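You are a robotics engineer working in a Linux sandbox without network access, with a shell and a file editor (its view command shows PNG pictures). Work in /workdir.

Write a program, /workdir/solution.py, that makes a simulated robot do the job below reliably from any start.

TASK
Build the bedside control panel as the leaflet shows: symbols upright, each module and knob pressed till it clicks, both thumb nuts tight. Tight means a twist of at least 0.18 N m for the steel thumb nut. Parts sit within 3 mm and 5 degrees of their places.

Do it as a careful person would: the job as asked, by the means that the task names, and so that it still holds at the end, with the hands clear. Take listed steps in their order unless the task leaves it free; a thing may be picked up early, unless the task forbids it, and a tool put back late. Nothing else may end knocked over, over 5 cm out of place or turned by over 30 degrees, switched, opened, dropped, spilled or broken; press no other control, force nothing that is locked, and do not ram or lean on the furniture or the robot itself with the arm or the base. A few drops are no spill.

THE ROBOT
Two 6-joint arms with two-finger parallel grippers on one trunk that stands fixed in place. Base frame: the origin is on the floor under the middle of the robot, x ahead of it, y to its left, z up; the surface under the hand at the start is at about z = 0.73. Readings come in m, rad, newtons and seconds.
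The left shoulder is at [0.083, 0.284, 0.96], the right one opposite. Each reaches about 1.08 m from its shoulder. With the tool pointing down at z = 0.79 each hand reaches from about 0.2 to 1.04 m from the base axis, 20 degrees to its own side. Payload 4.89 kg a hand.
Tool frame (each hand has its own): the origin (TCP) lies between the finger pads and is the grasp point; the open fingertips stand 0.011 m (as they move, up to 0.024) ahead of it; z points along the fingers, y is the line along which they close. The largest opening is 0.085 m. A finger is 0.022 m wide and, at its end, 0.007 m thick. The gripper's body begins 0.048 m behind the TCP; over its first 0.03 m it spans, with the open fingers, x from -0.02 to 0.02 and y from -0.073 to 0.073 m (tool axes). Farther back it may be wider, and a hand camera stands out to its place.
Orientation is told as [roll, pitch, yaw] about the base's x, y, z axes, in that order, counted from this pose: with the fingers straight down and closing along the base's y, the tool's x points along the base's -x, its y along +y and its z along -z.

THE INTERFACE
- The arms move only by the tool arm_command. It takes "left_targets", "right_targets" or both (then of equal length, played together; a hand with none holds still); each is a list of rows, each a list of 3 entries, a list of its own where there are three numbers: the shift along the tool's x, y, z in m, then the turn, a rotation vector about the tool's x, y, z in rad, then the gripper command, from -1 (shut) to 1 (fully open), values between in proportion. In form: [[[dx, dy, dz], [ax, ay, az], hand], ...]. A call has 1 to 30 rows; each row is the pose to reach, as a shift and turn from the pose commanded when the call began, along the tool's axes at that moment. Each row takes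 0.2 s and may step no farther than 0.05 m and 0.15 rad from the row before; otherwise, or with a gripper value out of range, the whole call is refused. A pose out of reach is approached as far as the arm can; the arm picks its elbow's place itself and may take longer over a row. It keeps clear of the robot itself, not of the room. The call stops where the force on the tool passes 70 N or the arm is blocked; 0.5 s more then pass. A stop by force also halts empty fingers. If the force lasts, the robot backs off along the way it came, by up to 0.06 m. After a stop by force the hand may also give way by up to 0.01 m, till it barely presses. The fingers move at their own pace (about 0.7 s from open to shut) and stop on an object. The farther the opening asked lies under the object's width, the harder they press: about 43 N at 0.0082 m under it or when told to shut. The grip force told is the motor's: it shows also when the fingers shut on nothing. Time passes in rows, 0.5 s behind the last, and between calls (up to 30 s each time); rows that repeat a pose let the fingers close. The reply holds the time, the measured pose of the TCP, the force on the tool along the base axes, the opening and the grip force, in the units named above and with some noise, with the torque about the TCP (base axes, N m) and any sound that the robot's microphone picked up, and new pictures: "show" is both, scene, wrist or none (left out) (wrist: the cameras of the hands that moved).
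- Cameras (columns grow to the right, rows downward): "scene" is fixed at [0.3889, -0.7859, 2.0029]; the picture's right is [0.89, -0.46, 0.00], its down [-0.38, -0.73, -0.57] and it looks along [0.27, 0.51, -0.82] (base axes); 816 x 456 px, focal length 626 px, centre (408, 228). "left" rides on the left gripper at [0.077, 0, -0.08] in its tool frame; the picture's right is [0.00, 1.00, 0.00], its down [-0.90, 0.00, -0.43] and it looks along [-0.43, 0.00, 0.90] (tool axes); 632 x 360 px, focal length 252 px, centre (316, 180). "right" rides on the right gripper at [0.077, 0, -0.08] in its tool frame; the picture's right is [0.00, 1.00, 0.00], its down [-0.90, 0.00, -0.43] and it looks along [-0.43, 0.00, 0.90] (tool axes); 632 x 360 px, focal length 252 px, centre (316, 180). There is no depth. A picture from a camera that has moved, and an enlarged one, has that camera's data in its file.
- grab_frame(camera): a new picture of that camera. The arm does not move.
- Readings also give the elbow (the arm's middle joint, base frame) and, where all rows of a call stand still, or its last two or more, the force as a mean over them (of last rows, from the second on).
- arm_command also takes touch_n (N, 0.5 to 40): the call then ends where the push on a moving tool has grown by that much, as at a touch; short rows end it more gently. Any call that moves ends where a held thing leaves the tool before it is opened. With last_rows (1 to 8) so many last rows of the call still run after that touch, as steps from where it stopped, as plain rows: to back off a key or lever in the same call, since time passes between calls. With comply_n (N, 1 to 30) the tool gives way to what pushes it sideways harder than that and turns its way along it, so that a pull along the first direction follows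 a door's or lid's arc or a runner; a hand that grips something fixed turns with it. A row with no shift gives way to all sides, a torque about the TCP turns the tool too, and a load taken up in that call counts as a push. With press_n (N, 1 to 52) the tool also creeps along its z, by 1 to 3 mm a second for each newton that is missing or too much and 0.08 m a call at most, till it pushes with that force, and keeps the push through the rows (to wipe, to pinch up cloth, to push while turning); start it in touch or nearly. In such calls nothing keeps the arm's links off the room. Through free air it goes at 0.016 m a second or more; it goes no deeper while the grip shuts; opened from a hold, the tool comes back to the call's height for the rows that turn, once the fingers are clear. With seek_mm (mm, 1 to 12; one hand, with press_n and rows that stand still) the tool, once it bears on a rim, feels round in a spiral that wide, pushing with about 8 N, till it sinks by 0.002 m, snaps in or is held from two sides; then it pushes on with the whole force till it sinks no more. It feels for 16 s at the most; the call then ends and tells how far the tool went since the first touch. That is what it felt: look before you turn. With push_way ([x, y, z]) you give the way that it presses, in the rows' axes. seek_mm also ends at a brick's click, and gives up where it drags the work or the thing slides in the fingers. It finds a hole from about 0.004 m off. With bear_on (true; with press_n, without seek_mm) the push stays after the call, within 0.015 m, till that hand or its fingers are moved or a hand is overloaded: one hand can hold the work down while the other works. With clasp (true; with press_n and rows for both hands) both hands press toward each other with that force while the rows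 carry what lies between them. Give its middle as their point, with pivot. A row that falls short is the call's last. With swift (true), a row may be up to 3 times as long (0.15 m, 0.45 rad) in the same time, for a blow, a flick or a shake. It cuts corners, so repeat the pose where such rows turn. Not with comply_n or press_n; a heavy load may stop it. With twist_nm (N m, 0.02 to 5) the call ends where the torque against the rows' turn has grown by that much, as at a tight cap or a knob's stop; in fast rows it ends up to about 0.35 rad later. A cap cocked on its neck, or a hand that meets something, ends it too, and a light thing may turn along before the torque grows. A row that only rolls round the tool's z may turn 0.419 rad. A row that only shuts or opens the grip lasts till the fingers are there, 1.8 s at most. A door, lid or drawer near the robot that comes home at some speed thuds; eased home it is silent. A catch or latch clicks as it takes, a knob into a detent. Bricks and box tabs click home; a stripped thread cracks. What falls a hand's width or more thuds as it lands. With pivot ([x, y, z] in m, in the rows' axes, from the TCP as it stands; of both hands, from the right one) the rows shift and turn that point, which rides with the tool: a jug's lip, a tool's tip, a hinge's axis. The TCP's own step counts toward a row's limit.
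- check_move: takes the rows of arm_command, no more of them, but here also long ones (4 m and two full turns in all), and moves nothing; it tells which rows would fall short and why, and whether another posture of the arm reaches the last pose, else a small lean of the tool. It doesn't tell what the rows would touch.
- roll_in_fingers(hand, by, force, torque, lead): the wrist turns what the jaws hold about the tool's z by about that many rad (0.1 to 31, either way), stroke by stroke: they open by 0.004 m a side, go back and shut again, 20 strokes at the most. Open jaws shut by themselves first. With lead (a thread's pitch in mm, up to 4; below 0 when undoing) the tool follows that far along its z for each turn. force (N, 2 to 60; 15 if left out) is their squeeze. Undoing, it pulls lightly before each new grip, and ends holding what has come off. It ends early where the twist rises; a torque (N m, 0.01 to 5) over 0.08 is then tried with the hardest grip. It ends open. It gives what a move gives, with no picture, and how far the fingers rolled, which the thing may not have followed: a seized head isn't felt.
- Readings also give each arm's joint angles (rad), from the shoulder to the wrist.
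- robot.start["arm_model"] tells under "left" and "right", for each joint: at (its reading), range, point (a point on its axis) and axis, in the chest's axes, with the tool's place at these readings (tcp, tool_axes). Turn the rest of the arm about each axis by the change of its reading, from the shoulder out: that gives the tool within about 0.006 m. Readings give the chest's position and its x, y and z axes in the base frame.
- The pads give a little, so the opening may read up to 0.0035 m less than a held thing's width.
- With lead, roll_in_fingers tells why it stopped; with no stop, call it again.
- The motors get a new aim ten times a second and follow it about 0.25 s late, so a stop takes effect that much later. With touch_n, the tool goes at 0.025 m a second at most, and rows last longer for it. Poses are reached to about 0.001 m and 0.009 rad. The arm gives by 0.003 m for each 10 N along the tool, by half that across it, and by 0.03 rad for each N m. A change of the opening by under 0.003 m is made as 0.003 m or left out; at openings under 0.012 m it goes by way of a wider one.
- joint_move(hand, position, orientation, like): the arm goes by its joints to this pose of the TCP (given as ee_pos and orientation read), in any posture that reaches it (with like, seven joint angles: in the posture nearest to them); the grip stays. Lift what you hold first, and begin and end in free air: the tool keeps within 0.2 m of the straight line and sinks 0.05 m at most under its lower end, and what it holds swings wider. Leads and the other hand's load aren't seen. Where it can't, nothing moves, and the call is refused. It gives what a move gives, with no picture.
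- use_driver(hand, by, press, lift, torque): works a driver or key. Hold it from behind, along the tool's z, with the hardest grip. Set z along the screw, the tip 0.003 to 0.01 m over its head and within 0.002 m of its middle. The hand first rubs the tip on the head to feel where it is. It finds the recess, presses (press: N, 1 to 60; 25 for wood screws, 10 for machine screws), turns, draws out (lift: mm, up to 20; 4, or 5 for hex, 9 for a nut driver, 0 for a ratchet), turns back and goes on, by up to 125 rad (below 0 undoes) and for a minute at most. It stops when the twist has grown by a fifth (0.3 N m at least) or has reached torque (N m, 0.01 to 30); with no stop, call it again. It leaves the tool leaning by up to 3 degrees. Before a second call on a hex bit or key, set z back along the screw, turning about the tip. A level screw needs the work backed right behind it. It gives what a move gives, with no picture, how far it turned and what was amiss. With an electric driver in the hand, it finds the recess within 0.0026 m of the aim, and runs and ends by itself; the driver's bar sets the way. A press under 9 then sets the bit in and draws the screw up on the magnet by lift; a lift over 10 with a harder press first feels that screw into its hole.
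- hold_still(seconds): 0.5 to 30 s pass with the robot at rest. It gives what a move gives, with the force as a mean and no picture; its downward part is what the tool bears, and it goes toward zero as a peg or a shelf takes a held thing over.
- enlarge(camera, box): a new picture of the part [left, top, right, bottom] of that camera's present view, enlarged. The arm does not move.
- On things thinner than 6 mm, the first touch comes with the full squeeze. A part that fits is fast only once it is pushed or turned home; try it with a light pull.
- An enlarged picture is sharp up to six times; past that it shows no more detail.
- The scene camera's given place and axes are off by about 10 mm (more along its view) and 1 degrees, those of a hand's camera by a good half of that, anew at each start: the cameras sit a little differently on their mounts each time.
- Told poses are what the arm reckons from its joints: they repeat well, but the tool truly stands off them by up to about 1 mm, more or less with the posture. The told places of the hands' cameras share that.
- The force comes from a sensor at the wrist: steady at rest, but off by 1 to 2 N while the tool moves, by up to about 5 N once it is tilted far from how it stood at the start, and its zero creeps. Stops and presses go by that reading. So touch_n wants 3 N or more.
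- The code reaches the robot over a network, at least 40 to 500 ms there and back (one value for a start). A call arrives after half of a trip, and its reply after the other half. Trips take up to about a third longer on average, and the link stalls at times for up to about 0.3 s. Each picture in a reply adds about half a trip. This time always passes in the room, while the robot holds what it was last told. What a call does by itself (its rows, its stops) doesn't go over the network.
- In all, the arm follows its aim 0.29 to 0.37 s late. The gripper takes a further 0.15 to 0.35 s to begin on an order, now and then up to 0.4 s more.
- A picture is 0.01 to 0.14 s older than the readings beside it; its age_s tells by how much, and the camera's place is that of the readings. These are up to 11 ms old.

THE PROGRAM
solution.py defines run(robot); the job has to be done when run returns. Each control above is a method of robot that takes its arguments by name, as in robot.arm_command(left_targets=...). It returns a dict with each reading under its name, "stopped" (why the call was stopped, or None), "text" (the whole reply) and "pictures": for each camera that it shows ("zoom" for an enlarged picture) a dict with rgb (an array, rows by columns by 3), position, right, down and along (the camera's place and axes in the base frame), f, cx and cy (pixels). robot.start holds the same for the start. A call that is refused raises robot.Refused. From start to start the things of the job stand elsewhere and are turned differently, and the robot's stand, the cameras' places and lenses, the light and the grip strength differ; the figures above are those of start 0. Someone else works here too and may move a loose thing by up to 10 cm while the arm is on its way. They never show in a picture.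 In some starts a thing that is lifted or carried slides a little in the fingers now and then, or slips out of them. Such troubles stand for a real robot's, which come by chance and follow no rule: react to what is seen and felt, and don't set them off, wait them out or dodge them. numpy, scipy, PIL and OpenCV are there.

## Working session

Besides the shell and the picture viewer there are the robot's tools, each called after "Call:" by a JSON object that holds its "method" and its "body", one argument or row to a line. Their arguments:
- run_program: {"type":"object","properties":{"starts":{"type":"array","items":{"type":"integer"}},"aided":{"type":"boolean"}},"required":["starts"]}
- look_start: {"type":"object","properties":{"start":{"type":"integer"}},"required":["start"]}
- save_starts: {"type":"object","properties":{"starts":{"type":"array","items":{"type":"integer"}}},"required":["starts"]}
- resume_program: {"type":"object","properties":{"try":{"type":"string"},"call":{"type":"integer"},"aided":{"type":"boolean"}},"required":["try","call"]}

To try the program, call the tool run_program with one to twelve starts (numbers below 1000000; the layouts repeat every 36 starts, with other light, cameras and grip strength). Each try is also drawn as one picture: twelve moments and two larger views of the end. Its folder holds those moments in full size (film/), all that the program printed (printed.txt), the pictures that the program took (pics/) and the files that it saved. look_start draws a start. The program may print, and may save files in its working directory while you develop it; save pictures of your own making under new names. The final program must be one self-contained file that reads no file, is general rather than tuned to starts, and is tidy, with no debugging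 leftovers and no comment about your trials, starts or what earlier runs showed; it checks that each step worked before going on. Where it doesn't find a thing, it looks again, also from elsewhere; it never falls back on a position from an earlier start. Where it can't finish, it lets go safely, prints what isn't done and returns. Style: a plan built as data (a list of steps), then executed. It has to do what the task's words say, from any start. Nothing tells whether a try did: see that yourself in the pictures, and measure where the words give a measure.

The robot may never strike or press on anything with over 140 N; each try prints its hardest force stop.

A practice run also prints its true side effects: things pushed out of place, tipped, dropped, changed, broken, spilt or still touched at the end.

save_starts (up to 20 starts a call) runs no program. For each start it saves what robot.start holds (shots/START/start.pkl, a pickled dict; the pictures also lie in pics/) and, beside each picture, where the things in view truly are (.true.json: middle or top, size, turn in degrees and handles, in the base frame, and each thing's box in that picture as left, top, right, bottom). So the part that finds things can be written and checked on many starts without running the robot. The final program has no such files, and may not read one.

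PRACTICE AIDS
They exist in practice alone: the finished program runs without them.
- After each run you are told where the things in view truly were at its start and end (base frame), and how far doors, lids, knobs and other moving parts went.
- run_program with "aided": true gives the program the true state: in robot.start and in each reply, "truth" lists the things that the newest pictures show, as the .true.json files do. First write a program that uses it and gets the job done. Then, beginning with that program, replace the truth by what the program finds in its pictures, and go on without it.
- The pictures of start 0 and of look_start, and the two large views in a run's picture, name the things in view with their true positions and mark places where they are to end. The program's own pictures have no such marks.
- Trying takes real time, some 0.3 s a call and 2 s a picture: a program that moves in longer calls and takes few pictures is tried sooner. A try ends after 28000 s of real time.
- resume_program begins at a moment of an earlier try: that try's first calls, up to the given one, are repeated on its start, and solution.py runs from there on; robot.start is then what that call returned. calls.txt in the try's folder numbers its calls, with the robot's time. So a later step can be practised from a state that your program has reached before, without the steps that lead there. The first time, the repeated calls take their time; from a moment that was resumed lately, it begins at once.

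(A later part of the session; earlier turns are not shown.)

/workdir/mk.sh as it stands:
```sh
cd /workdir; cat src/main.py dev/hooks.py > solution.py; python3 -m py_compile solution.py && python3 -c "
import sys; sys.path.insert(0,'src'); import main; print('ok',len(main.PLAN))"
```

```bash
cd /workdir; sed -n 1180,1560p src/main.py; cat dev/hooks.py
```

```text
        """Measures how the load sits in the fingers; it can have slid or swung between the pads."""
        part, T = arm.load, arm.T @ arm.load_pose
        view = arm.look(T[:3, 3], 1 if part.kind is FACE_PLATE else 2.2)
        slack = extents((0, 0.4), (0.3, 0), (0, 0.02 if part.sort.round else 0.6))
        for reach, swing in ((3, 4), (10, 15), (14, 35)):
            found, support = align(part.shape, T, [view], extents((reach, 0), (0, swing), (reach, 0)), slack, arm.T[:3, :3])
            if support > 0.6:
                arm.load_pose = inverse(arm.T) @ found
                return
        raise Trouble(f'the {part.kind.name} is not to be made out in the fingers')

    def measure_base(self, arm):
        """Measures the base from above a seat; tells whether it stands as was thought."""
        room, before = self.room, self.room.base
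        view = arm.look()
        view.screens += arm.load_screen() + room.screens(room.base, [room.panel])
        T, support = align(room.panel, pose(before[:3, :3], [*before[:2, 3], arm.floor]), [view], extents((6, 0), (6, 0), (0, 3)),
                           extents((0, 0.02), (0, 0.02), (0.3, 0)))
        if support > 0.6:
            room.base = T
        else:
            self.find_base(self.look_around(arm, before[:3, 3], (12, 24), 0.33))
        return support > 0.6 and gap(before, T)[0] < 6 * MM

    # ---- choosing grips and spots

    def seat_relief(self):
        return Relief(self.room, [self.room.panel])

    def best_seat(self, arm, step, relief, hold, points):
        """The least awkward of the step's like seats for this hold, and its cost."""
        seats = [self.room.seat(step, yaw) for yaw in step.kind.turns]
        costs = [relief.strain_down(arm, T @ hold, points) + effort(arm, T @ hold) / 10 for T in seats]
        return min(costs), step.kind.turns[int(np.argmin(costs))]

    def fitters(self, step):
        """The arms that can reach this step's seat."""
        relief = self.seat_relief()
        return [arm for arm in self.arms if any(self.best_seat(arm, step, relief, hold, arm.points(width))[0] < math.inf
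                                                for hold, width in upright_holds(Part(step.kind, None))[:2])]

    def grip_to_fit(self, part, step):
        """The best grip that takes the part straight to its seat, if there is one."""
        if part.T[2, 2] < 0.9:
            return None
        here, there = Relief(self.room, [part]), self.seat_relief()
        grips = []
        for arm, (hold, width) in itertools.product(self.arms, upright_holds(part)):
            points = arm.points(width + SPARE_OPENING)
            cost = here.strain_down(arm, part.T @ hold, points) + effort(arm, part.T @ hold)
            if cost < math.inf:
                grips.append(Grip(cost + self.best_seat(arm, step, there, hold, points)[0], arm, hold, width, Z))
        return min((g for g in grips if g.cost < math.inf), key=lambda g: g.cost, default=None)

    def grips_to_carry(self, part, without=()):
        relief, grips = Relief(self.room, [part, *without]), []
        holds = [(hold, width, Z) for hold, width in upright_holds(part)] if part.kind is FACE_PLATE else list(carrying_holds(part))
        for arm, (hold, width, up) in itertools.product(self.arms, holds):
            T = part.T @ hold
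            cost = relief.strain_down(arm, T, arm.points(width + SPARE_OPENING)) + effort(arm, T)
            leans = (1 + T[2, 2]) ** 2 + (1 + hold[:3, 2] @ up) ** 2
            cost += 6 * (1 - up[2]) + 4 * leans + 0.5 * (abs(hold[1, 1]) < 0.5 and not part.sort.round)
            if cost < math.inf:
                grips.append(Grip(cost, arm, hold, width, up))
        return sorted(grips, key=lambda g: g.cost)

    def free_spot(self, part, grip, takers, keep_clear):
        """A pose on open table in which the grip can leave the part for one of `takers` to pick up; or None."""
        room, arm = self.room, grip.arm
        relief = Relief(room, [part])
        spots = Grid((0.3, -0.55), (1.0, 0.5), 0.025).points(room.floor).reshape(-1, 3)
        spots = spots[room.on_table(spots, 0.07) & keep_clear(spots)]
        room_around = relief.clearance(spots) - np.linalg.norm(part.sort.half[:2]) * (1.15 if part.kind is FACE_PLATE else 1)
        reach = {a: abs(np.linalg.norm(spots[:, :2] - a.root[:2], axis=1) - 0.62) for a in self.arms}
        awkward = np.min([reach[a] + 0.05 * (a is not arm) for a in takers], 0)
        costs = (30 * np.maximum(0, 0.08 - room_around) + 10 * np.maximum(0, awkward - 0.17) + 10 * np.maximum(0, reach[arm] - 0.2)
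                 + np.linalg.norm(spots - room.base[:3, 3], axis=1) + 0.5 * np.linalg.norm(spots - arm.T[:3, 3], axis=1))
        costs[(room_around < 0.02) | (np.min([reach[a] for a in takers], 0) > 0.26)] = math.inf
        points, best = hand_points(round((grip.width + SPARE_OPENING) / MM)), (math.inf, None)
        for i in np.argsort(costs)[:60]:
            if costs[i] >= best[0] - 0.2:
                break
            for T in resting_poses(part.sort, grip.up, spots[i], arm.floor):
                tool = T @ grip.hold
                cost = costs[i] + relief.strain_down(arm, tool, points) + 0.15 * gap(tool, part.T @ grip.hold)[1]
                if cost < best[0]:
                    best = cost, T
        return best[1]

    # ---- handling

    def pick(self, part, choose):
        """Picks the part up with the grip that `choose` gives once the part is seen to lie as thought.
        Returns that grip, or None when `choose` gives none."""
        for _ in range(4):
            kind, grip = part.kind, choose()
            if grip is None:
                return None
            arm = grip.arm
            self.travel(arm, part.T @ grip.hold, grip.width + SPARE_OPENING)
            as_thought = self.inspect(arm, part)
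            if part.kind is not kind:
                return None
            if as_thought and Relief(self.room, [part]).strain(arm, part.T @ grip.hold, arm.points()) < math.inf:
                break
        else:
            raise Trouble(f'the {part.kind.name} keeps showing differently', part.T)
        short = arm.lower(part.T @ grip.hold, 6)
        if arm.stopped and short > 3 * MM:
            raise Trouble(f'the fingers met something at the {part.kind.name}', part.T)
        if arm.stopped:
            arm.go(shifted(arm.T, 2 * MM * Z))
        arm.set_opening(0)
        if abs(arm.width - grip.width) > 3 * MM:
            arm.set_opening(grip.width + SPARE_OPENING)
            raise Trouble(f'the fingers missed the {part.kind.name}', part.T)
        self.room.loose.remove(part)
        arm.load, arm.load_pose, arm.load_width = part, inverse(grip.hold), grip.width
        arm.lift()
        return grip

    def set_down(self, arm, T):
        self.travel(arm, T @ inverse(arm.load_pose))
        try:
            self.measure_load(arm)
        except Trouble:
            pass  # the touch tells the height, and the part is looked at again before it is next gripped
        goal = T @ inverse(arm.load_pose)
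        if arm.lower(shifted(goal, -4 * MM * Z), 4) > 14 * MM:
            raise Trouble(f'something is in the way under the {arm.load.kind.name}', T)
        part = arm.let_go()
        part.T = part.sort.rested(pose(T[:3, :3], part.T[:3, 3]), arm.floor)
        self.room.loose.append(part)
        arm.lift()

    def shift(self, part, takers, keep_clear=lambda points: True, depth=0):
        """Moves a part to open table, tipping it toward upright; or moves a neighbour that is in the way of that."""
        spots = []

        def choose():
            for grip in self.grips_to_carry(part)[:25]:
                spots.append(self.free_spot(part, grip, takers, keep_clear))
                if spots[-1] is not None:
                    return grip
            return None

        kind, grip = part.kind, self.pick(part, choose)
        if grip:
            return self.set_down(grip.arm, spots[-1])
        if part.kind is not kind:
            return None
        neighbours = sorted((p for p in self.room.loose if p is not part), key=lambda p: gap(p.T, part.T)[0])[:6]
        for count in (1, 2, 3) if depth < 2 else ():
            for blockers in itertools.combinations(neighbours, count):
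                if self.grips_to_carry(part, blockers):
                    away = lambda points: keep_clear(points) & (np.linalg.norm(points - part.T[:3, 3], axis=1) > 0.2)
                    return self.shift(blockers[0], self.arms, away, depth + 1)
        raise Trouble(f'no grip reaches the {part.kind.name}', part.T)

    def fetch(self, step):
        """Brings the step's part, upright in a hand, to just above its seat; returns that arm and the tool's seated pose."""
        for _ in range(8):
            part = self.find(step.kind)
            if part.kind is not step.kind and part.T[2, 2] > 0.9:
                part.kind = step.kind
            grip = self.pick(part, lambda: self.grip_to_fit(part, step) if part.kind is step.kind else None)
            if grip:
                break
            if part is self.find(step.kind) and not self.grip_to_fit(part, step):
                self.shift(part, self.fitters(step))
        else:
            raise Trouble(f'the {step.kind.name} could not be brought to hand')
        arm = grip.arm
        for _ in range(3):
            hold = inverse(arm.load_pose)
            cost, yaw = self.best_seat(arm, step, self.seat_relief(), hold, hand_points(round(grip.width / MM)))
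            if cost == math.inf:
                break
            self.travel(arm, self.room.seat(step, yaw) @ hold)
            self.measure_load(arm)
            if self.measure_base(arm):
                goal = self.room.seat(step, yaw) @ inverse(arm.load_pose)
                for _ in range(2):
                    arm.go(shifted(goal, Z * (step.kind.sort.rim + 4 * MM)))
                return arm, goal
        raise Trouble(f'the seat of the {step.kind.name} is out of reach')

    def press_on_top(self, arm, step):
        """Presses a part home with the fingertips; tells whether it then stands at its height."""
        sort, seat = step.kind.sort, self.room.seat(step)
        opening = 4 * MM if sort.round else 16 * MM
        closing = np.rint(seat[:3, :3].T @ arm.T[:3, 1]) if not sort.round else seat[:3, :3].T @ arm.T[:3, 1]
        goal = seat @ tool_hold(sort.half[2] * Z, -Z, unit(closing * [1, 1, 0]), opening)
        arm.opening = opening
        arm.go(arm.aloft(goal))
        if arm.lower(shifted(goal, -3 * MM * Z), 5) > sort.rim + 1.5 * MM:
            return False
        clicked = arm.press(30)
        return clicked or abs(arm.T[2, 3] - goal[2, 3]) < 1.2 * MM

    # ---- the steps

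    def snap_in(self, step):
        """Sets a module or knob on its seat and presses it till it clicks."""
        arm, goal = self.fetch(step)
        rim = step.kind.sort.rim
        on_rim = arm.lower(shifted(goal, -2 * MM * Z), 4) - 2 * MM > rim - 2 * MM
        clicked = 'snap' in arm.heard or arm.press(26, seek=3 if on_rim else None)
        if not clicked and arm.T[2, 3] - goal[2, 3] > rim - 3 * MM:
            raise Trouble(f'the {step.kind.name} did not go in')
        arm.let_go()
        arm.lift()
        for _ in range(3):
            if not clicked:
                clicked = self.press_on_top(arm, step)
                arm.lift()
        if not clicked:
            raise Stuck(f'the {step.kind.name} is in its seat, but did not click')

    def lay_on(self, step):
        """Lays the face plate over the modules and studs."""
        arm, goal = self.fetch(step)
        if arm.lower(shifted(goal, -3 * MM * Z), 5) > 7 * MM:
            arm.press(10, seek=3)
        else:
            arm.press(12)
        if arm.T[2, 3] - goal[2, 3] > 4 * MM:
            raise Trouble('the face plate did not go down')
        arm.let_go()
        arm.lift()

    def screw_on(self, step):
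        """Sets a thumb nut on its stud, runs it down stroke by stroke and tightens it."""
        arm, goal = self.fetch(step)
        if arm.lower(goal, 4) > NUTS.rim - 1.5 * MM:
            arm.press(6, seek=3)
        if arm.T[2, 3] - goal[2, 3] > NUTS.rim - 1.5 * MM:
            raise Trouble('the thumb nut did not find its stud')
        width, arm.load = arm.load_width, None
        level = self.room.seat(step) @ tool_hold(2 * MM * Z, -Z, Y, width)
        relief, points, turned = self.seat_relief(), arm.points(width + 8 * MM), 0.0

        def free_roll(way):
            poses = (pose(arm.T[:3, :3] @ turn(way * 0.1 * k * Z), level[:3, 3] + 4 * MM * Z) for k in range(1, 60))
            return 0.1 * len(list(itertools.takewhile(lambda T: relief.strain(arm, T, points) < math.inf, poses)))

        def roll(angle, pace, rise, **options):
            before, count = arm.posture(arm.T), min(30, math.ceil(abs(angle) / pace))
            angle = math.copysign(min(abs(angle), 30 * pace), angle)
            shift = arm.T[:3, :3].T @ rise
            arm.command([(shift * k / count, angle * k / count * Z) for k in range(1, count + 1)], **options)
            return angle

        while turned < 70:
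            ahead = free_roll(1) - 0.1
            if ahead > 0.3:
                options = {'press_n': 4} if turned < 7 else {}
                pace = 0.4 if turned + ahead < 31 else 0.14
                angle = min(ahead, 30 * pace)
                turned += roll(angle, pace, -Z * MM * angle / (2 * math.pi), twist_nm=0.15, **options)
                if arm.stopped and self.tighten(arm, free_roll(1)):
                    arm.set_opening(width + 8 * MM)
                    return arm.lift()
            if free_roll(1) < 1.0:
                arm.set_opening(width + 8 * MM)
                roll(-(free_roll(-1) - 0.1), 0.4, np.zeros(3))
                upright = pose(turn(lean_and_yaw(arm.T[:3, :3])[1] * Z) @ DOWN, level[:3, 3])
                arm.go(upright)
                arm.set_opening(0)
                if abs(arm.width - width) > 3 * MM:
                    arm.set_opening(width + 8 * MM)
                    raise Trouble('the thumb nut came off its stud', level)
        raise Stuck('the thumb nut turns without getting tight')

    def tighten(self, arm, room_to_turn):
        """Turns on in small steps; tells whether the twist has come to what a tight nut needs, with room to spare."""
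        for _ in range(min(10, int(room_to_turn / 0.06))):
            if arm.twist > 0.3:
                arm.command([(np.zeros(3), np.zeros(3))] * 2)
                if arm.twist > 0.3:
                    return True
            arm.command([(np.zeros(3), 0.06 * Z)])
        return False

    def look_over(self, _):
        self.survey()

    def bring_near(self, _):
        pass

    # ---- running the plan

    def recover(self, trouble):
        """Gets the hands up and empty, and looks again where things may have moved."""
        for arm in self.arms:
            if not arm.load and arm.opening < 10 * MM:
                arm.set_opening(0.05)
            arm.lift()
        if trouble.near is not None and self.room.base is not None:
            looker = min(self.arms, key=lambda arm: (not arm.load, np.linalg.norm(arm.T[:3, 3] - trouble.near)))
            self.look_again(looker, trouble.near)
        for arm in (arm for arm in self.arms if arm.load):
            hold = inverse(arm.load_pose)
            ups = sorted([*np.eye(3), *-np.eye(3)], key=lambda up: hold[:3, 2] @ up - 0.25 * up[2])
            arm.load.T = arm.T @ arm.load_pose
            spot = self.free_spot(arm.load, Grip(0, arm, hold, arm.load_width, ups[0]), [arm], lambda points: True)
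            if spot is None:
                raise Stuck(f'there is no room to put the {arm.load.kind.name} down')
            self.set_down(arm, spot)

    def do(self, step):
        trouble = None
        for _ in range(self.ATTEMPTS):
            try:
                if trouble:
                    self.recover(trouble)
                return step.action(self, step)
            except Trouble as new:
                print(f'Trying again: {new}.')
                trouble = new
        raise Stuck(str(trouble))

    def withdraw(self):
        """Lets go of whatever is still held and takes both hands clear."""
        for _ in range(3):
            try:
                self.recover(Trouble('the work ends'))
                for arm in sorted(self.arms, key=lambda arm: -gap(arm.T, arm.rest)[0]):
                    self.travel(arm, arm.rest, MAX_OPENING, rest_other=False)
                return
            except (Trouble, Stuck) as trouble:
                print(f'While withdrawing: {trouble}.')

    def carry_out(self, plan):
        self.todo = list(plan)
        try:
            while self.todo:
                step = self.todo[0]
                self.do(step)
                if step.kind:
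                    self.room.fit(step)
                self.todo.pop(0)
        except Stuck as reason:
            print(f'Stopped: {reason}.')
        self.withdraw()
        left = [step.kind.name if step.kind else step.action.__name__.replace('_', ' ') for step in self.todo]
        print(f'Not done: {", ".join(left)}.' if left else 'The panel is built.')


class Stuck(Exception):
    """The work cannot go on."""


def seated(action, kind, x, y, z):
    return Step(action, kind, np.array([x, y, z]) * MM)


# The leaflet's steps, in its order. Seats are in mm on the base, whose +y is up for the symbols.
PLAN = [
    Step(Worker.look_over, None, None),
    Step(Worker.bring_near, None, None),
    *[seated(Worker.snap_in, kind, *seat, FRAME_TOP)
      for kind, seat in zip((THERMOSTAT, SOCKET, CHARGER, FAN), WIDE_SEATS)],
    *[seated(Worker.snap_in, kind, *seat, FRAME_TOP)
      for kind, seat in zip((READING, CEILING, MASTER, NIGHT, PRIVACY, MAID, CEILING, READING), SWITCH_SEATS)],
    seated(Worker.lay_on, FACE_PLATE, 0, 0, FRAME_TOP),
    *[seated(Worker.screw_on, THUMB_NUT, x, 0, 41) for x in STUDS],
    seated(Worker.snap_in, GOLD_KNOB, *WIDE_SEATS[0], 49),
    seated(Worker.snap_in, BLACK_KNOB, *WIDE_SEATS[3], 49),
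]


def run(robot):
    Worker(robot).carry_out(PLAN)


# ================= development hooks
import pickle, sys, time, traceback, resource, os
_log = open('log.txt', 'w', buffering=1)
_S = {'clock': 0, 'n': 0, 'depth': 0, 'img': 0, 'step': ''}
def _L(*a): print('[%d %.0f]' % (_S['n'], _S['clock']), *a, file=_log)
def _p(T): return '(%.4f %.4f %.4f)' % tuple(T[:3, 3])
def _names(sh): return next((k for k, v in globals().items() if v is sh and k.isupper()), 'PANEL')
def _draw(v, shape, T, screens=(), tag=''):
    im = v.pixels.clip(0, 255).astype(np.uint8)
    e = Edges(v, shape, T, screens)
    if len(e.points):
        o, c = e.nearest(2)
        for u, oo, cc in zip(e.at, o, c):
            cv2.circle(im, tuple(int(x) for x in u * 16), 14, (0, 255, 0) if abs(oo) < 1.2 and cc > .5 else (255, 0, 255), -1, cv2.LINE_AA, 4)
    cv2.putText(im, tag, (4, 14), 0, .45, (255, 255, 0), 1)
    cv2.imwrite('f%04d_%d.jpg' % (_S['n'], _S['img']), im[..., ::-1], [1, 85]); _S['img'] += 1
class _Spy:
    def __init__(s, r): s._r = r; s.start = r.start; s.Refused = r.Refused
    def __getattr__(s, k):
        def f(**kw):
            r = getattr(s._r, k)(**kw); _S['n'] += 1; _S['clock'] = r.get('clock', _S['clock'])
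            if k == 'arm_command':
                h = 'left' if 'left_targets' in kw else 'right'; o = {a: b for a, b in kw.items() if 'targets' not in a and a != 'push_way'}
                extra = [l for l in r['text'].split('\n') if not l.startswith(('left_', 'right_', 'chest', 'clock', 'right joints', 'left joints', 'stops so far', 'heard', 'stopped')) and l.strip()]
                if o or r.get('stopped') or r.get('heard') or extra or len(kw[h + '_targets']) == 1:
                    _L('   ', h[0], o, r[h + '_ee_pos'], 'F', r[h + '_ft_force'], 'Tz', r[h + '_torque'][2], 'w', r[h + '_width'], r.get('stopped') or '', r.get('heard') or '', extra or '')
            return r
        return f
_align = align
def align(shape, T, views, span, slack=0.0, axes=np.eye(3), screens=()):
    T2, s = _align(shape, T, views, span, slack, axes, screens)
    who = sys._getframe(1).f_code.co_name
    if who not in ('find_parts', 'take_stock'):
        d = axes.T @ (T2[:3, 3] - T[:3, 3]) * 1000; w = axes.T @ turn_vector(T2[:3, :3] @ T[:3, :3].T) / DEG
        tag = '%s %s sup %.2f d %s w %s' % (who, _names(shape), s, d.round(1), w.round(1))
        _L('  ', tag, _p(T2))
        if views: _draw(views[0], shape, T2, screens, tag)
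    return T2, s
_cal = calibrate
def calibrate(shape, T, views):
    T2, s = _cal(shape, T, views); _L('calibrate', len(views), _p(T2), '%.2f' % s, (views[0].mount * 1000).round(1), 'yaw %.2f' % math.degrees(math.atan2(T2[1, 0], T2[0, 0])))
    return T2, s
def _wrap(cls, name, post=None):
    f = getattr(cls, name)
    def g(self, *a, **k):
        r = f(self, *a, **k); post(self, r, *a, **k); return r
    setattr(cls, name, g)
def _desc(p): return '%s %s up%s sup %.2f leg %s %s' % (p.kind.name, _p(p.T), np.rint(p.T[2, :3]).astype(int), p.support, p.legible, sorted(round(float(m), 1) for m in p.misfit.values())[:2])
_wrap(Worker, 'take_stock', lambda w, r, v, around=None: [_L('stock', len(w.room.loose), 'cpu %.0f' % time.process_time())] + [_L('     ', _desc(p)) for p in w.room.loose if around is None or np.linalg.norm(p.T[:2, 3] - around[:2]) < .2])
_wrap(Worker, 'inspect', lambda w, r, arm, p: _L('   read', r, _desc(p)))
_wrap(Worker, 'pick', lambda w, r, p, c: r and _L('  picked', p.kind.name, r.arm.side, 'cost %.1f' % r.cost, 'hold z', r.hold[:3, 2].round(2), 'y', r.hold[:3, 1].round(1), 'up', r.up.round()))
_wrap(Worker, 'set_down', lambda w, r, arm, T: _L('  set down', _p(T)))
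_lower = Arm.lower
def _lo(self, T, touch):
    before = (T[:3, 3] - self.T[:3, 3]) * 1000
    r = _lower(self, T, touch); _L('    lower from', before.round(1), 'short %.1f' % (r * 1000), 'off', ((self.T[:2, 3] - T[:2, 3]) * 1000).round(1), '%.1f deg' % (gap(self.T, T)[1] / DEG)); return r
Arm.lower = _lo
_do = Worker.do
def _d(self, step):
    _L('STEP', step.action.__name__, step.kind and step.kind.name, 'cpu %.0f' % time.process_time(), 'mem', resource.getrusage(0).ru_maxrss // 1024)
    _S['w'] = self; _do(self, step)
Worker.do = _d
_ti = Trouble.__init__
def _t(self, what, near=None): _ti(self, what, near); _L('TROUBLE', what, None if near is None else _p(near))
Trouble.__init__ = _t
_run = run
def run(robot):
    try: _run(_Spy(robot))
    except Exception: _L(traceback.format_exc()); raise
    _L('END cpu %.0f' % time.process_time())
```

```bash
cd /workdir; sh mk.sh
```

```text
ok 19
```

Call:
{"method": "run_program", "body": {
  "starts": [0,22]
}}

```text
start 0: the program ran to its end; ended at 1159 s after 576 calls; force stops 0; side effects: none; picture: runs/017_start0/film.png
truly, at the start (base frame, m): bedside panel base middle [0.675, -0.075, 0.752], turned -113.0 degrees; face plate middle [0.834, -0.457, 0.743], turned 3.0 degrees; reading lamp switch middle [0.904, 0.159, 0.741], turned -101.0 degrees; ceiling light switch middle [0.911, 0.211, 0.741], turned -83.0 degrees; master switch middle [0.737, 0.268, 0.741], turned 61.0 degrees; night light switch middle [0.974, 0.17, 0.741], turned 143.0 degrees; privacy switch middle [0.766, 0.171, 0.741], turned -6.0 degrees; maid call switch middle [0.8, 0.426, 0.741], turned 149.0 degrees; ceiling light switch middle [0.931, 0.288, 0.741], turned -127.0 degrees; reading lamp switch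 middle [0.872, 0.431, 0.741], turned -128.0 degrees; thermostat module middle [1.007, 0.289, 0.748], turned -142.0 degrees; thermostat knob middle [0.662, -0.343, 0.738], turned 170.0 degrees; socket module middle [0.673, 0.169, 0.744], turned 110.0 degrees; charger module middle [0.731, 0.347, 0.744], turned -173.0 degrees; fan speed module middle [0.873, 0.079, 0.748], turned 111.0 degrees; fan speed knob middle [0.929, -0.016, 0.738], turned -107.0 degrees
truly, at the end (base frame, m): bedside panel base middle [0.673, -0.075, 0.752], turned -113.0 degrees; face plate middle [0.674, -0.074, 0.769], turned 67.0 degrees; reading lamp switch middle [0.677, 0.021, 0.756], turned -113.0 degrees; ceiling light switch middle [0.667, -0.003, 0.756], turned -113.0 degrees; master switch middle [0.657, -0.026, 0.756], turned -113.0 degrees; night light switch middle [0.647, -0.05, 0.756], turned -113.0 degrees; privacy switch middle [0.637, -0.073, 0.756], turned -113.0 degrees; maid call switch middle [0.627, -0.097, 0.756], turned -113.0 degrees; ceiling light switch middle [0.617, -0.12, 0.756], turned -114.0 degrees; reading lamp switch middle [0.607, -0.144, 0.756], turned -113.0 degrees; thermostat module middle [0.734, -0.018, 0.76], turned -113.0 degrees; thermostat knob middle [0.734, -0.018, 0.778], turned 149.0 degrees; socket module middle [0.715, -0.065, 0.756], turned 68.0 degrees; charger module middle [0.695, -0.112, 0.756], turned -113.0 degrees; fan speed module middle [0.675, -0.159, 0.76], turned -113.0 degrees; fan speed knob middle [0.675, -0.159, 0.778], turned -123.0 degrees
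Trying again: the night light switch is no longer where it was.
Trying again: the ceiling light switch is no longer where it was.
The panel is built.

start 22: the program ran to its end; ended at 731 s after 410 calls; force stops 0; side effects: none; picture: runs/017_start22/film.png
truly, at the start (base frame, m): bedside panel base middle [0.682, -0.068, 0.752], turned -90.0 degrees; face plate middle [0.734, -0.472, 0.743], turned -34.0 degrees; reading lamp switch middle [0.829, -0.046, 0.741], turned -3.0 degrees; ceiling light switch middle [0.467, 0.273, 0.741], turned 96.0 degrees; master switch middle [0.745, 0.229, 0.741], turned 147.0 degrees; night light switch middle [0.834, 0.269, 0.741], turned 73.0 degrees; privacy switch middle [0.543, -0.038, 0.741], turned -89.0 degrees; maid call switch middle [0.611, 0.106, 0.741], turned 81.0 degrees; ceiling light switch middle [0.534, 0.363, 0.741], turned -11.0 degrees; reading lamp switch middle [0.666, 0.159, 0.741], turned -73.0 degrees; thermostat module middle [0.726, 0.301, 0.748], turned 23.0 degrees; thermostat knob middle [0.659, -0.294, 0.738], turned 86.0 degrees; socket module middle [0.823, -0.189, 0.744], turned 44.0 degrees; charger module middle [0.57, 0.224, 0.744], turned 5.0 degrees; fan speed module middle [0.884, 0.152, 0.748], turned -88.0 degrees; fan speed knob middle [0.714, -0.259, 0.738], turned 130.0 degrees
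truly, at the end (base frame, m): bedside panel base middle [0.682, -0.068, 0.752], turned -90.0 degrees; face plate middle [0.734, -0.472, 0.743], turned -34.0 degrees; reading lamp switch middle [0.829, -0.046, 0.741], turned -3.0 degrees; ceiling light switch middle [0.467, 0.273, 0.741], turned 96.0 degrees; master switch middle [0.745, 0.229, 0.741], turned 147.0 degrees; night light switch middle [0.834, 0.269, 0.741], turned 73.0 degrees; privacy switch middle [0.543, -0.038, 0.741], turned -89.0 degrees; maid call switch middle [0.611, 0.106, 0.741], turned 81.0 degrees; ceiling light switch middle [0.534, 0.363, 0.741], turned -11.0 degrees; reading lamp switch middle [0.666, 0.159, 0.741], turned -73.0 degrees; thermostat module middle [0.716, 0.009, 0.761], turned -90.0 degrees; thermostat knob middle [0.659, -0.294, 0.738], turned 86.0 degrees; socket module middle [0.716, -0.042, 0.756], turned 90.0 degrees; charger module middle [0.716, -0.093, 0.756], turned -90.0 degrees; fan speed module middle [0.716, -0.144, 0.761], turned -90.0 degrees; fan speed knob middle [0.714, -0.259, 0.738], turned 130.0 degrees
Trying again: the left arm fell short.
Trying again: the fan speed module is not to be seen.
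Trying again: the fan speed module is not to be seen.
Trying again: the fan speed module is not to be seen.
Trying again: the fan speed module is not to be seen.
Trying again: the fan speed module is not to be seen.
Trying again: the fan speed module is not to be seen.
Trying again: the fan speed module is not to be seen.
Trying again: the fan speed module is not to be seen.
Trying again: the fan speed module is not to be seen.
Trying again: the fan speed module is not to be seen.
Trying again: the fan speed module is not to be seen.
Stopped: the fan speed module is not to be seen.
Not done: fan speed module, reading lamp switch, ceiling light switch, master switch, night light switch, privacy switch, maid call switch, ceiling light switch, reading lamp switch, face plate, steel thumb nut, steel thumb nut, thermostat knob, fan speed knob.
```

View /workdir/runs/017_start0/film.png

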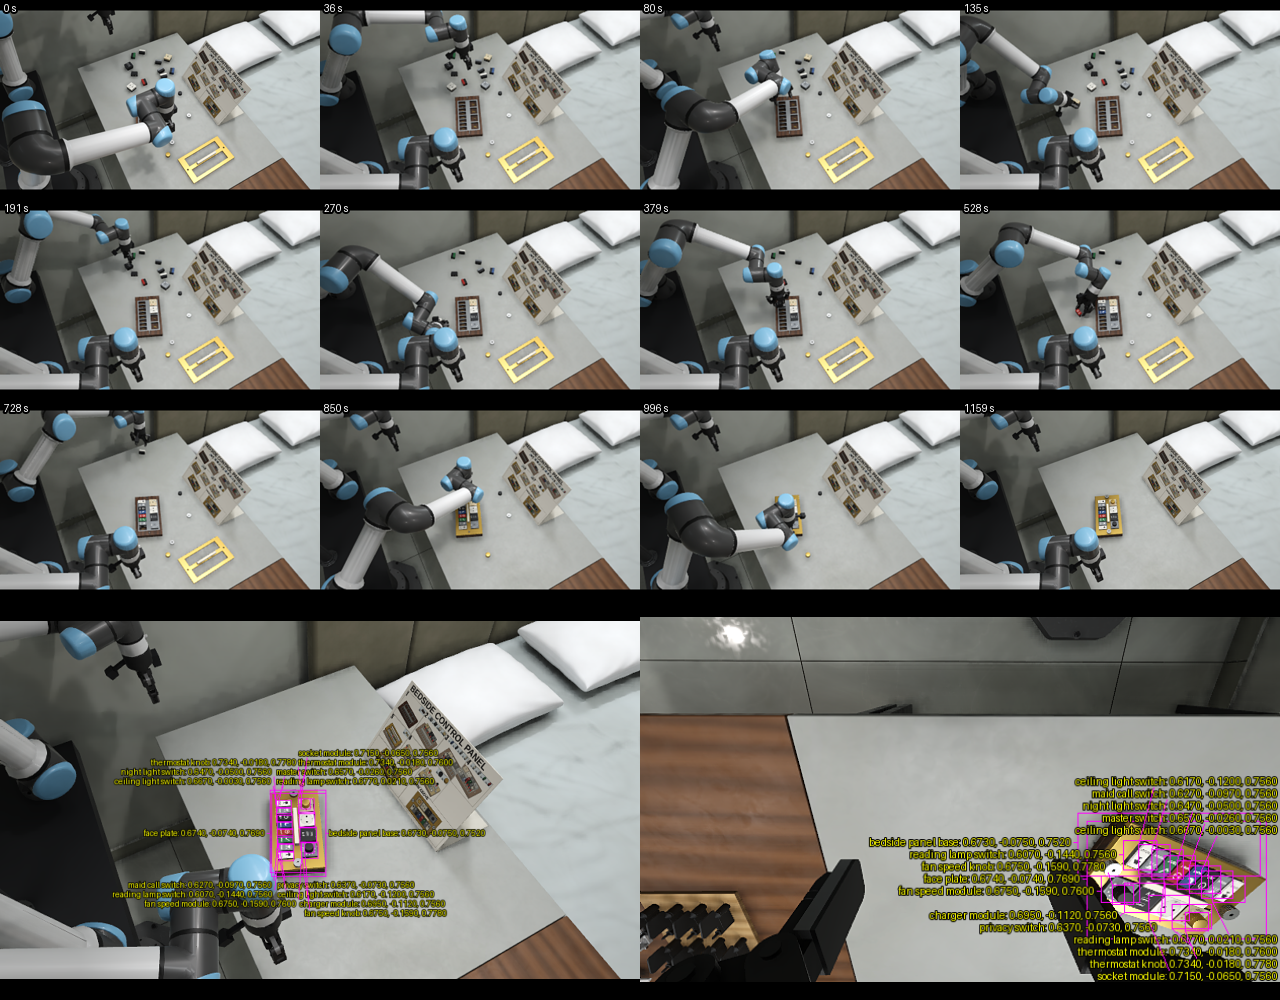

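```bash
cd /workdir; ls runs/017_start0 | head -20; wc runs/017_start0/log.txt; grep -v "^\[[0-9 ]*\]       " runs/017_start0/log.txt | cut -c1-190 | head -130
```

```text
calls.txt
f0035_0.jpg
f0035_1.jpg
f0035_2.jpg
f0059_3.jpg
f0059_4.jpg
f0062_5.jpg
f0067_6.jpg
f0072_7.jpg
f0077_8.jpg
f0078_9.jpg
f0086_10.jpg
f0088_11.jpg
f0093_12.jpg
f0094_13.jpg
f0103_14.jpg
f0108_15.jpg
f0109_16.jpg
f0118_17.jpg
f0124_18.jpg
  469  8827 47904 runs/017_start0/log.txt
[0 0] STEP look_over None cpu 0 mem 107
[35 43]    find_leaflet SHEET sup 0.66 d [ 4.5 -0.3 -1.2] w [-0.2  0.   0.5] (1.0865 -0.1143 0.8588)
[35 43]    find_base BASE sup 0.92 d [ 2.1 -0.1 -1.3] w [ 0.  -0.   1.1] (0.6831 -0.0781 0.7287)
[35 43]    find_base BASE sup 0.88 d [ 2.  -0.1 -1.1] w [ 0.  -0.   1.1] (0.6830 -0.0781 0.7289)
[46 70] calibrate 5 (0.6746 -0.0748 0.7292) 0.93 [ 0.8 -2.2 -0.2 -5.8  1.1 -1.2] yaw -112.84
[59 100] calibrate 5 (0.6745 -0.0745 0.7285) 0.96 [ 0.5 -1.6 -1.7 17.5  8.3 -1.6] yaw -112.74
[59 100]    find_leaflet SHEET sup 0.84 d [ 6.7 -1.4  0. ] w [0.3 0.  0.7] (1.0807 -0.1114 0.8589)
[59 100]    find_plate PLATE sup 0.92 d [ 0.  -0.7  1. ] w [ 0.   0.  -0.4] (0.8340 -0.4567 0.7298)
[59 100] stock 17 cpu 19
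[59 100] STEP bring_near None cpu 19 mem 224
[59 100] STEP snap_in thermostat module cpu 19 mem 224
[62 123]    inspect DIAL sup 0.80 d [0.9 0.4 0.1] w [-0.   0.  -0.2] (1.0074 0.2889 0.7433)
[62 123]    read True thermostat module (1.0074 0.2889 0.7434) up[0 0 1] sup 0.81 leg True [1.7, 5.3]
[63 128]     l {'touch_n': 6} [1.0016, 0.284, 0.7569] F [1.4, -1.3, 1.9] Tz 0.15 w 0.0543   
[63 128]     lower from [  1.3  -2.2 -62. ] short -0.4 off [0.5 0. ] 0.4 deg
[64 130]     l {} [1.0014, 0.2841, 0.757] F [0.8, -1.0, 1.3] Tz 0.11 w 0.0445   
[65 131]   picked thermostat module left cost 0.5 hold z [-0.5   0.   -0.87] y [-0. -1. -0.] up [ 0. -0.  1.]
[67 135]    measure_load DIAL sup 0.80 d [ 0.5  0.2 -1. ] w [-0.   0.   0.3] (0.5231 0.0516 0.8134)
[68 139]     l {'touch_n': 4} [0.5192, 0.0461, 0.757] F [1.0, -0.7, 2.0] Tz 0.1 w 0.0445 stopped in row 20 (left hand): the force on the tool changed by as much as was asked; the commanded p
[68 139]     lower from [  1.9  -1.6 -74.1] short 4.5 off [ 0.2 -0.2] 0.3 deg
[69 141]     l {} [0.5191, 0.0461, 0.757] F [1.2, -0.7, 1.5] Tz 0.12 w 0.0521   
[70 142]   set down (0.5250 0.0500 0.7432)
[72 144]    inspect DIAL sup 0.85 d [ 0.3 -0.1 -0.2] w [ 0.  -0.  -0.9] (0.5256 0.0495 0.7430)
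[72 144]    read True thermostat module (0.5255 0.0495 0.7431) up[0 0 1] sup 0.85 leg True [0.9, 8.6]
[73 148]     l {'touch_n': 6} [0.5257, 0.0493, 0.768] F [0.7, -0.4, 1.3] Tz 0.0 w 0.0553   
[73 148]     lower from [  0.1  -0.5 -51.9] short -0.1 off [ 0.2 -0.2] 0.2 deg
[74 151]     l {} [0.5257, 0.0493, 0.7681] F [1.2, -0.4, 1.4] Tz 0.0 w 0.0445   
[75 152]   picked thermostat module left cost 0.1 hold z [-0. -0. -1.] y [-0. -1.  0.] up [0. 0. 1.]
[77 154]    measure_load DIAL sup 0.73 d [-0.1  0.3 -0.2] w [-0.3  1.2 -0.2] (0.7352 -0.0169 0.8131)
[78 154]    measure_base BASE sup 0.98 d [ 0.2 -0.2  0. ] w [-0.   0.  -0.1] (0.6747 -0.0747 0.7293)
[81 158]     l {'touch_n': 4} [0.7357, -0.018, 0.7922] F [-0.6, 0.8, -0.3] Tz 0.0 w 0.0445 stopped in row 4 (left hand): the force on the tool changed by as much as was asked; the commanded 
[81 158]     lower from [ -0.1  -0.7 -20.4] short 14.1 off [ 0.2 -0.1] 0.4 deg
[82 162]     l {'press_n': 26, 'seek_mm': 3} [0.7359, -0.0171, 0.7799] F [-0.9, -0.8, 2.7] Tz 0.02 w 0.0445 stopped in row 3 (left hand): it sank and bears again, or is held from two sides; 
[83 163]     l {} [0.7359, -0.0171, 0.7799] F [0.1, -1.0, 1.4] Tz 0.0 w 0.0521   
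[84 164] STEP snap_in socket module cpu 20 mem 224
[86 166]    inspect WIDE sup 0.99 d [ 0.3 -0.6  0. ] w [ 0.  0. -0.] (0.6726 0.1690 0.7433)
[86 166]    read False socket module (0.6726 0.1690 0.7433) up[0 0 1] sup 0.99 leg True [-3.9, 4.1]
[88 168]    inspect WIDE sup 0.99 d [0.3 0.1 0.1] w [0.  0.  0.1] (0.6729 0.1691 0.7434)
[88 168]    read True socket module (0.6729 0.1691 0.7434) up[0 0 1] sup 0.99 leg True [-3.9, 4.2]
[89 172]     l {'touch_n': 6} [0.673, 0.1686, 0.7678] F [0.0, 0.0, 0.9] Tz 0.0 w 0.0553   
[89 172]     lower from [  0.8  -0.7 -51.5] short -0.6 off [ 0.2 -0.5] 0.2 deg
[90 174]     l {} [0.673, 0.1686, 0.768] F [-0.4, -0.1, 1.7] Tz 0.01 w 0.0445   
[91 176]   picked socket module left cost 0.0 hold z [-0. -0. -1.] y [0. 1. 0.] up [0. 0. 1.]
[93 178]    measure_load WIDE sup 0.86 d [-0.7  0.2 -0.8] w [0.1 1.1 0. ] (0.7153 -0.0640 0.8138)
[94 178]    measure_base PANEL sup 0.98 d [ 0.1 -0.1  0.1] w [0. 0. 0.] (0.6748 -0.0748 0.7293)
[97 182]     l {'touch_n': 4} [0.7157, -0.0659, 0.7904] F [0.5, 0.3, 0.7] Tz 0.02 w 0.0445 stopped in row 4 (left hand): the force on the tool changed by as much as was asked; the commanded 
[97 182]     lower from [  0.1  -0.6 -19.5] short 12.9 off [-0.  -0.3] 0.5 deg
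[98 185]     l {'press_n': 26} [0.7159, -0.0655, 0.7799] F [-7.3, 5.6, 25.0] Tz -0.03 w 0.0445  snap 
[99 186]     l {} [0.7166, -0.0654, 0.7789] F [0.2, -0.4, 1.0] Tz -0.02 w 0.0521   
[100 188] STEP snap_in charger module cpu 21 mem 224
[103 192]    inspect WIDE sup 0.86 d [ 0.1 -0.1  0.2] w [0.  0.  0.1] (0.7310 0.3468 0.7434)
[103 192]    read True charger module (0.7310 0.3468 0.7434) up[0 0 1] sup 0.86 leg True [-1.4, 9.4]
[104 196]     l {'touch_n': 6} [0.7311, 0.3467, 0.7687] F [0.4, -0.8, 0.7] Tz 0.0 w 0.0553   
[104 196]     lower from [ -0.3   0.  -51.3] short 0.3 off [ 0.1 -0.1] 0.3 deg
[105 198]     l {} [0.7311, 0.3467, 0.7689] F [0.3, -0.7, 0.7] Tz 0.0 w 0.0445   
[106 199]   picked charger module left cost 0.3 hold z [-0. -0. -1.] y [-0. -1.  0.] up [0. 0. 1.]
[108 202]    measure_load WIDE sup 0.81 d [-0.1  0.2  0.5] w [-0.   0.9 -0.1] (0.6965 -0.1114 0.8119)
[109 202]    measure_base PANEL sup 0.95 d [-0.2  0.1 -0. ] w [-0.  0. -0.] (0.6745 -0.0747 0.7292)
[112 206]     l {'touch_n': 4} [0.6959, -0.1121, 0.7907] F [0.2, 0.1, 1.3] Tz -0.03 w 0.0445 stopped in row 4 (left hand): the force on the tool changed by as much as was asked; the commande
[112 206]     lower from [  0.2  -0.4 -19.3] short 11.9 off [ 0.  -0.2] 0.4 deg
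[113 209]     l {'press_n': 26} [0.6963, -0.1116, 0.7805] F [-6.2, 5.8, 26.0] Tz -0.03 w 0.0445  snap 
[114 212]     l {} [0.6963, -0.1115, 0.7806] F [0.3, -0.2, 1.0] Tz 0.02 w 0.0521   
[115 213] STEP snap_in fan speed module cpu 21 mem 224
[118 216]    inspect DIAL sup 0.85 d [ 0.2  0.5 -0.4] w [-0.   0.   0.4] (0.8724 0.0795 0.7428)
[118 216]    read True fan speed module (0.8724 0.0795 0.7429) up[0 0 1] sup 0.84 leg True [0.6, 10.2]
[119 221]     l {'touch_n': 6} [0.8724, 0.0791, 0.7684] F [0.6, 0.7, 0.7] Tz 0.01 w 0.0553   
[119 221]     lower from [ -0.6   0.6 -52.9] short 0.5 off [-0.  -0.4] 0.4 deg
[120 223]     l {} [0.8725, 0.0792, 0.7687] F [0.8, 0.5, 1.2] Tz 0.0 w 0.0445   
[121 224]   picked fan speed module left cost 0.3 hold z [-0. -0. -1.] y [0. 1. 0.] up [0. 0. 1.]
[124 232]    measure_load DIAL sup 0.69 d [-0.7 -0.3  0.6] w [0.2 0.5 0. ] (0.6761 -0.1588 0.8125)
[125 232]    measure_base PANEL sup 0.94 d [-0.1 -0.   0. ] w [-0.   0.   0.1] (0.6744 -0.0748 0.7293)
[128 236]     l {'touch_n': 4} [0.6763, -0.1581, 0.79] F [1.0, -1.1, 1.3] Tz -0.01 w 0.0445 stopped in row 5 (left hand): the force on the tool changed by as much as was asked; the commanded
[128 236]     lower from [ -0.8   0.  -19.8] short 11.0 off [-0.4 -0.4] 0.0 deg
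[129 239]     l {'press_n': 26} [0.6763, -0.1586, 0.7805] F [-3.4, -0.2, 25.4] Tz -0.01 w 0.0445  snap 
[130 242]     l {} [0.6763, -0.1587, 0.7805] F [0.4, 0.2, 1.0] Tz -0.01 w 0.0521   
[131 243] STEP snap_in reading lamp switch cpu 21 mem 224
[135 251]    inspect SWITCH sup 0.87 d [-0.   0.1  0.2] w [ 0.   0.  -0.8] (0.9040 0.1588 0.7404)
[135 251]    read True reading lamp switch (0.9040 0.1588 0.7405) up[1 0 0] sup 0.88 leg False [3.3, 5.1]
[136 256]     l {'touch_n': 6} [0.9069, 0.173, 0.7566] F [0.2, 1.0, 0.4] Tz 0.02 w 0.0553   
[136 256]     lower from [ -0.1  -0.1 -64.6] short 0.8 off [-0.3 -0.9] 0.3 deg
[137 258]     l {} [0.9069, 0.1731, 0.7567] F [0.2, 0.8, 0.9] Tz 0.02 w 0.0445   
[138 259]   picked reading lamp switch left cost 2.9 hold z [-0.71  0.   -0.71] y [-0. -1. -0.] up [-0.  0.  1.]
[140 263]    measure_load SWITCH sup 0.98 d [-0.8  0.2  0.3] w [ 0.3 -1.6 -0.7] (0.4997 -0.0239 0.8139)
[141 268]     l {'touch_n': 4} [0.4951, -0.0396, 0.7594] F [0.3, -0.9, 2.4] Tz 0.03 w 0.0445 stopped in row 20 (left hand): the force on the tool changed by as much as was asked; the command
[141 268]     lower from [  0.6  -0.8 -74.2] short 4.7 off [0.2 0.3] 0.2 deg
[142 270]     l {} [0.4951, -0.0396, 0.7595] F [0.3, -0.9, 2.1] Tz 0.06 w 0.0521   
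[143 271]   set down (0.5000 -0.0250 0.7432)
[145 273]    inspect SWITCH sup 0.83 d [-0.3 -1.2  0.3] w [0.  0.  0.2] (0.4999 -0.0259 0.7435)
[145 273]    read True reading lamp switch (0.4999 -0.0259 0.7435) up[0 0 1] sup 0.83 leg True [-0.3, 9.5]
[146 278]     l {'touch_n': 6} [0.4996, -0.0254, 0.7685] F [-0.2, -0.1, 1.0] Tz 0.01 w 0.0553   
[146 278]     lower from [ -0.7  -0.5 -51.1] short -0.0 off [-0.3  0.5] 0.3 deg
[147 280]     l {} [0.4995, -0.0254, 0.7687] F [-0.3, 0.3, 1.1] Tz 0.01 w 0.0445   
[148 281]   picked reading lamp switch left cost 0.1 hold z [-0. -0. -1.] y [-0. -1.  0.] up [0. 0. 1.]
[150 283]    measure_load SWITCH sup 0.86 d [ 0.8  0.2 -0.6] w [ 0.1 -1.8 -0.4] (0.6769 0.0208 0.8140)
[151 283]    measure_base PANEL sup 0.94 d [ 0.2 -0.1  0.1] w [-0.  -0.  -0.1] (0.6746 -0.0749 0.7294)
[154 288]     l {'touch_n': 4} [0.6784, 0.0222, 0.7823] F [0.7, -1.2, 1.8] Tz 0.0 w 0.0445 stopped in row 10 (left hand): the force on the tool changed by as much as was asked; the commanded
[154 288]     lower from [ -0.5   0.2 -19.2] short 4.6 off [-0.4  0.2] 0.4 deg
[155 291]     l {'press_n': 26} [0.6787, 0.0219, 0.7807] F [-6.2, 2.8, 25.4] Tz 0.02 w 0.0445  snap 
[156 292]     l {} [0.6788, 0.0218, 0.7798] F [1.1, -0.6, 1.3] Tz -0.01 w 0.0521   
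[157 294] STEP snap_in ceiling light switch cpu 22 mem 224
[160 297]    inspect SWITCH sup 0.86 d [-0.3  0.2  0.2] w [ 0.   0.  -0.3] (0.9105 0.2107 0.7405)
[160 297]    read True ceiling light switch (0.9105 0.2108 0.7405) up[1 0 0] sup 0.87 leg False [3.8, 7.2]
[161 302]     l {'touch_n': 6} [0.9081, 0.2257, 0.7561] F [1.0, 0.5, 0.7] Tz -0.07 w 0.0553   
[161 302]     lower from [ -0.9  -0.7 -66.4] short 0.3 off [-0.3 -0.3] 0.1 deg
[162 305]     l {} [0.9081, 0.2259, 0.7563] F [0.8, 0.7, 3.0] Tz -0.06 w 0.0445   
[163 306]   picked ceiling light switch left cost 0.9 hold z [-0.71  0.   -0.71] y [-0. -1. -0.] up [ 0. -0.  1.]
[165 310]    measure_load SWITCH sup 0.96 d [0.5 0.3 0.5] w [ 0.2 -1.6  0.2] (0.5241 0.0261 0.8120)
[166 314]     l {'touch_n': 4} [0.5257, 0.0096, 0.7605] F [0.9, -0.7, 2.9] Tz 0.11 w 0.0445 stopped in row 20 (left hand): the force on the tool changed by as much as was asked; the commande
[166 314]     lower from [  1.   -0.5 -72.3] short 4.8 off [ 0.3 -0.5] 0.4 deg
[167 316]     l {} [0.5257, 0.0096, 0.7605] F [0.7, -0.7, 1.4] Tz 0.08 w 0.0521   
[168 318]   set down (0.5250 0.0250 0.7432)
[170 320]    inspect SWITCH sup 0.83 d [-0.  -0.8  0.3] w [0.  0.  0.2] (0.5253 0.0238 0.7436)
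[170 320]    read True ceiling light switch (0.5253 0.0238 0.7435) up[0 0 1] sup 0.83 leg True [1.2, 6.3]
[171 324]     l {'touch_n': 6} [0.5255, 0.024, 0.768] F [0.8, 0.2, 1.1] Tz 0.01 w 0.0553   
[171 324]     lower from [ -0.1  -0.4 -51.3] short -0.6 off [0.2 0.2] 0.3 deg
[172 326]     l {} [0.5255, 0.024, 0.7681] F [0.4, 0.3, 1.1] Tz 0.0 w 0.0445   
[173 328]   picked ceiling light switch left cost 0.1 hold z [-0. -0. -1.] y [-0. -1.  0.] up [0. 0. 1.]
[175 330]    measure_load SWITCH sup 0.94 d [-0.2  0.2 -0.6] w [ 0.2 -0.2 -0.3] (0.6679 -0.0024 0.8135)
[176 330]    measure_base PANEL sup 0.97 d [0.1 0.2 0.1] w [0.  0.  0.1] (0.6747 -0.0747 0.7294)
[179 334]     l {'touch_n': 4} [0.6683, -0.0029, 0.7815] F [0.5, 0.3, 1.7] Tz 0.0 w 0.0445 stopped in row 9 (left hand): the force on the tool changed by as much as was asked; the commanded 
[179 334]     lower from [ -0.3  -0.2 -20.4] short 3.8 off [ 0.1 -0. ] 0.3 deg
[180 337]     l {'press_n': 26} [0.6684, -0.0027, 0.7803] F [-5.0, 5.9, 25.8] Tz 0.01 w 0.0445  snap 
[181 339]     l {} [0.6691, -0.003, 0.7804] F [0.7, -0.2, 0.4] Tz -0.01 w 0.0521   
[182 340] STEP snap_in master switch cpu 23 mem 224
[185 344]    inspect SWITCH sup 0.83 d [0.  0.4 0.7] w [-0.   0.   0.2] (0.7368 0.2675 0.7409)
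[185 344]    read True master switch (0.7368 0.2675 0.7409) up[1 0 0] sup 0.83 leg True [4.5, 13.7]
[186 349]     l {'touch_n': 6} [0.7295, 0.2542, 0.7559] F [0.3, -1.2, 1.6] Tz 0.11 w 0.0553   
[186 349]     lower from [ -0.3   0.6 -66.8] short -0.4 off [0.1 0.1] 0.4 deg
[187 351]     l {} [0.7294, 0.2542, 0.7559] F [0.1, -1.1, 2.0] Tz 0.08 w 0.0445   
[188 352]   picked master switch left cost 0.9 hold z [-0.71  0.   -0.71] y [0. 1. 0.] up [ 0. -0.  1.]
```

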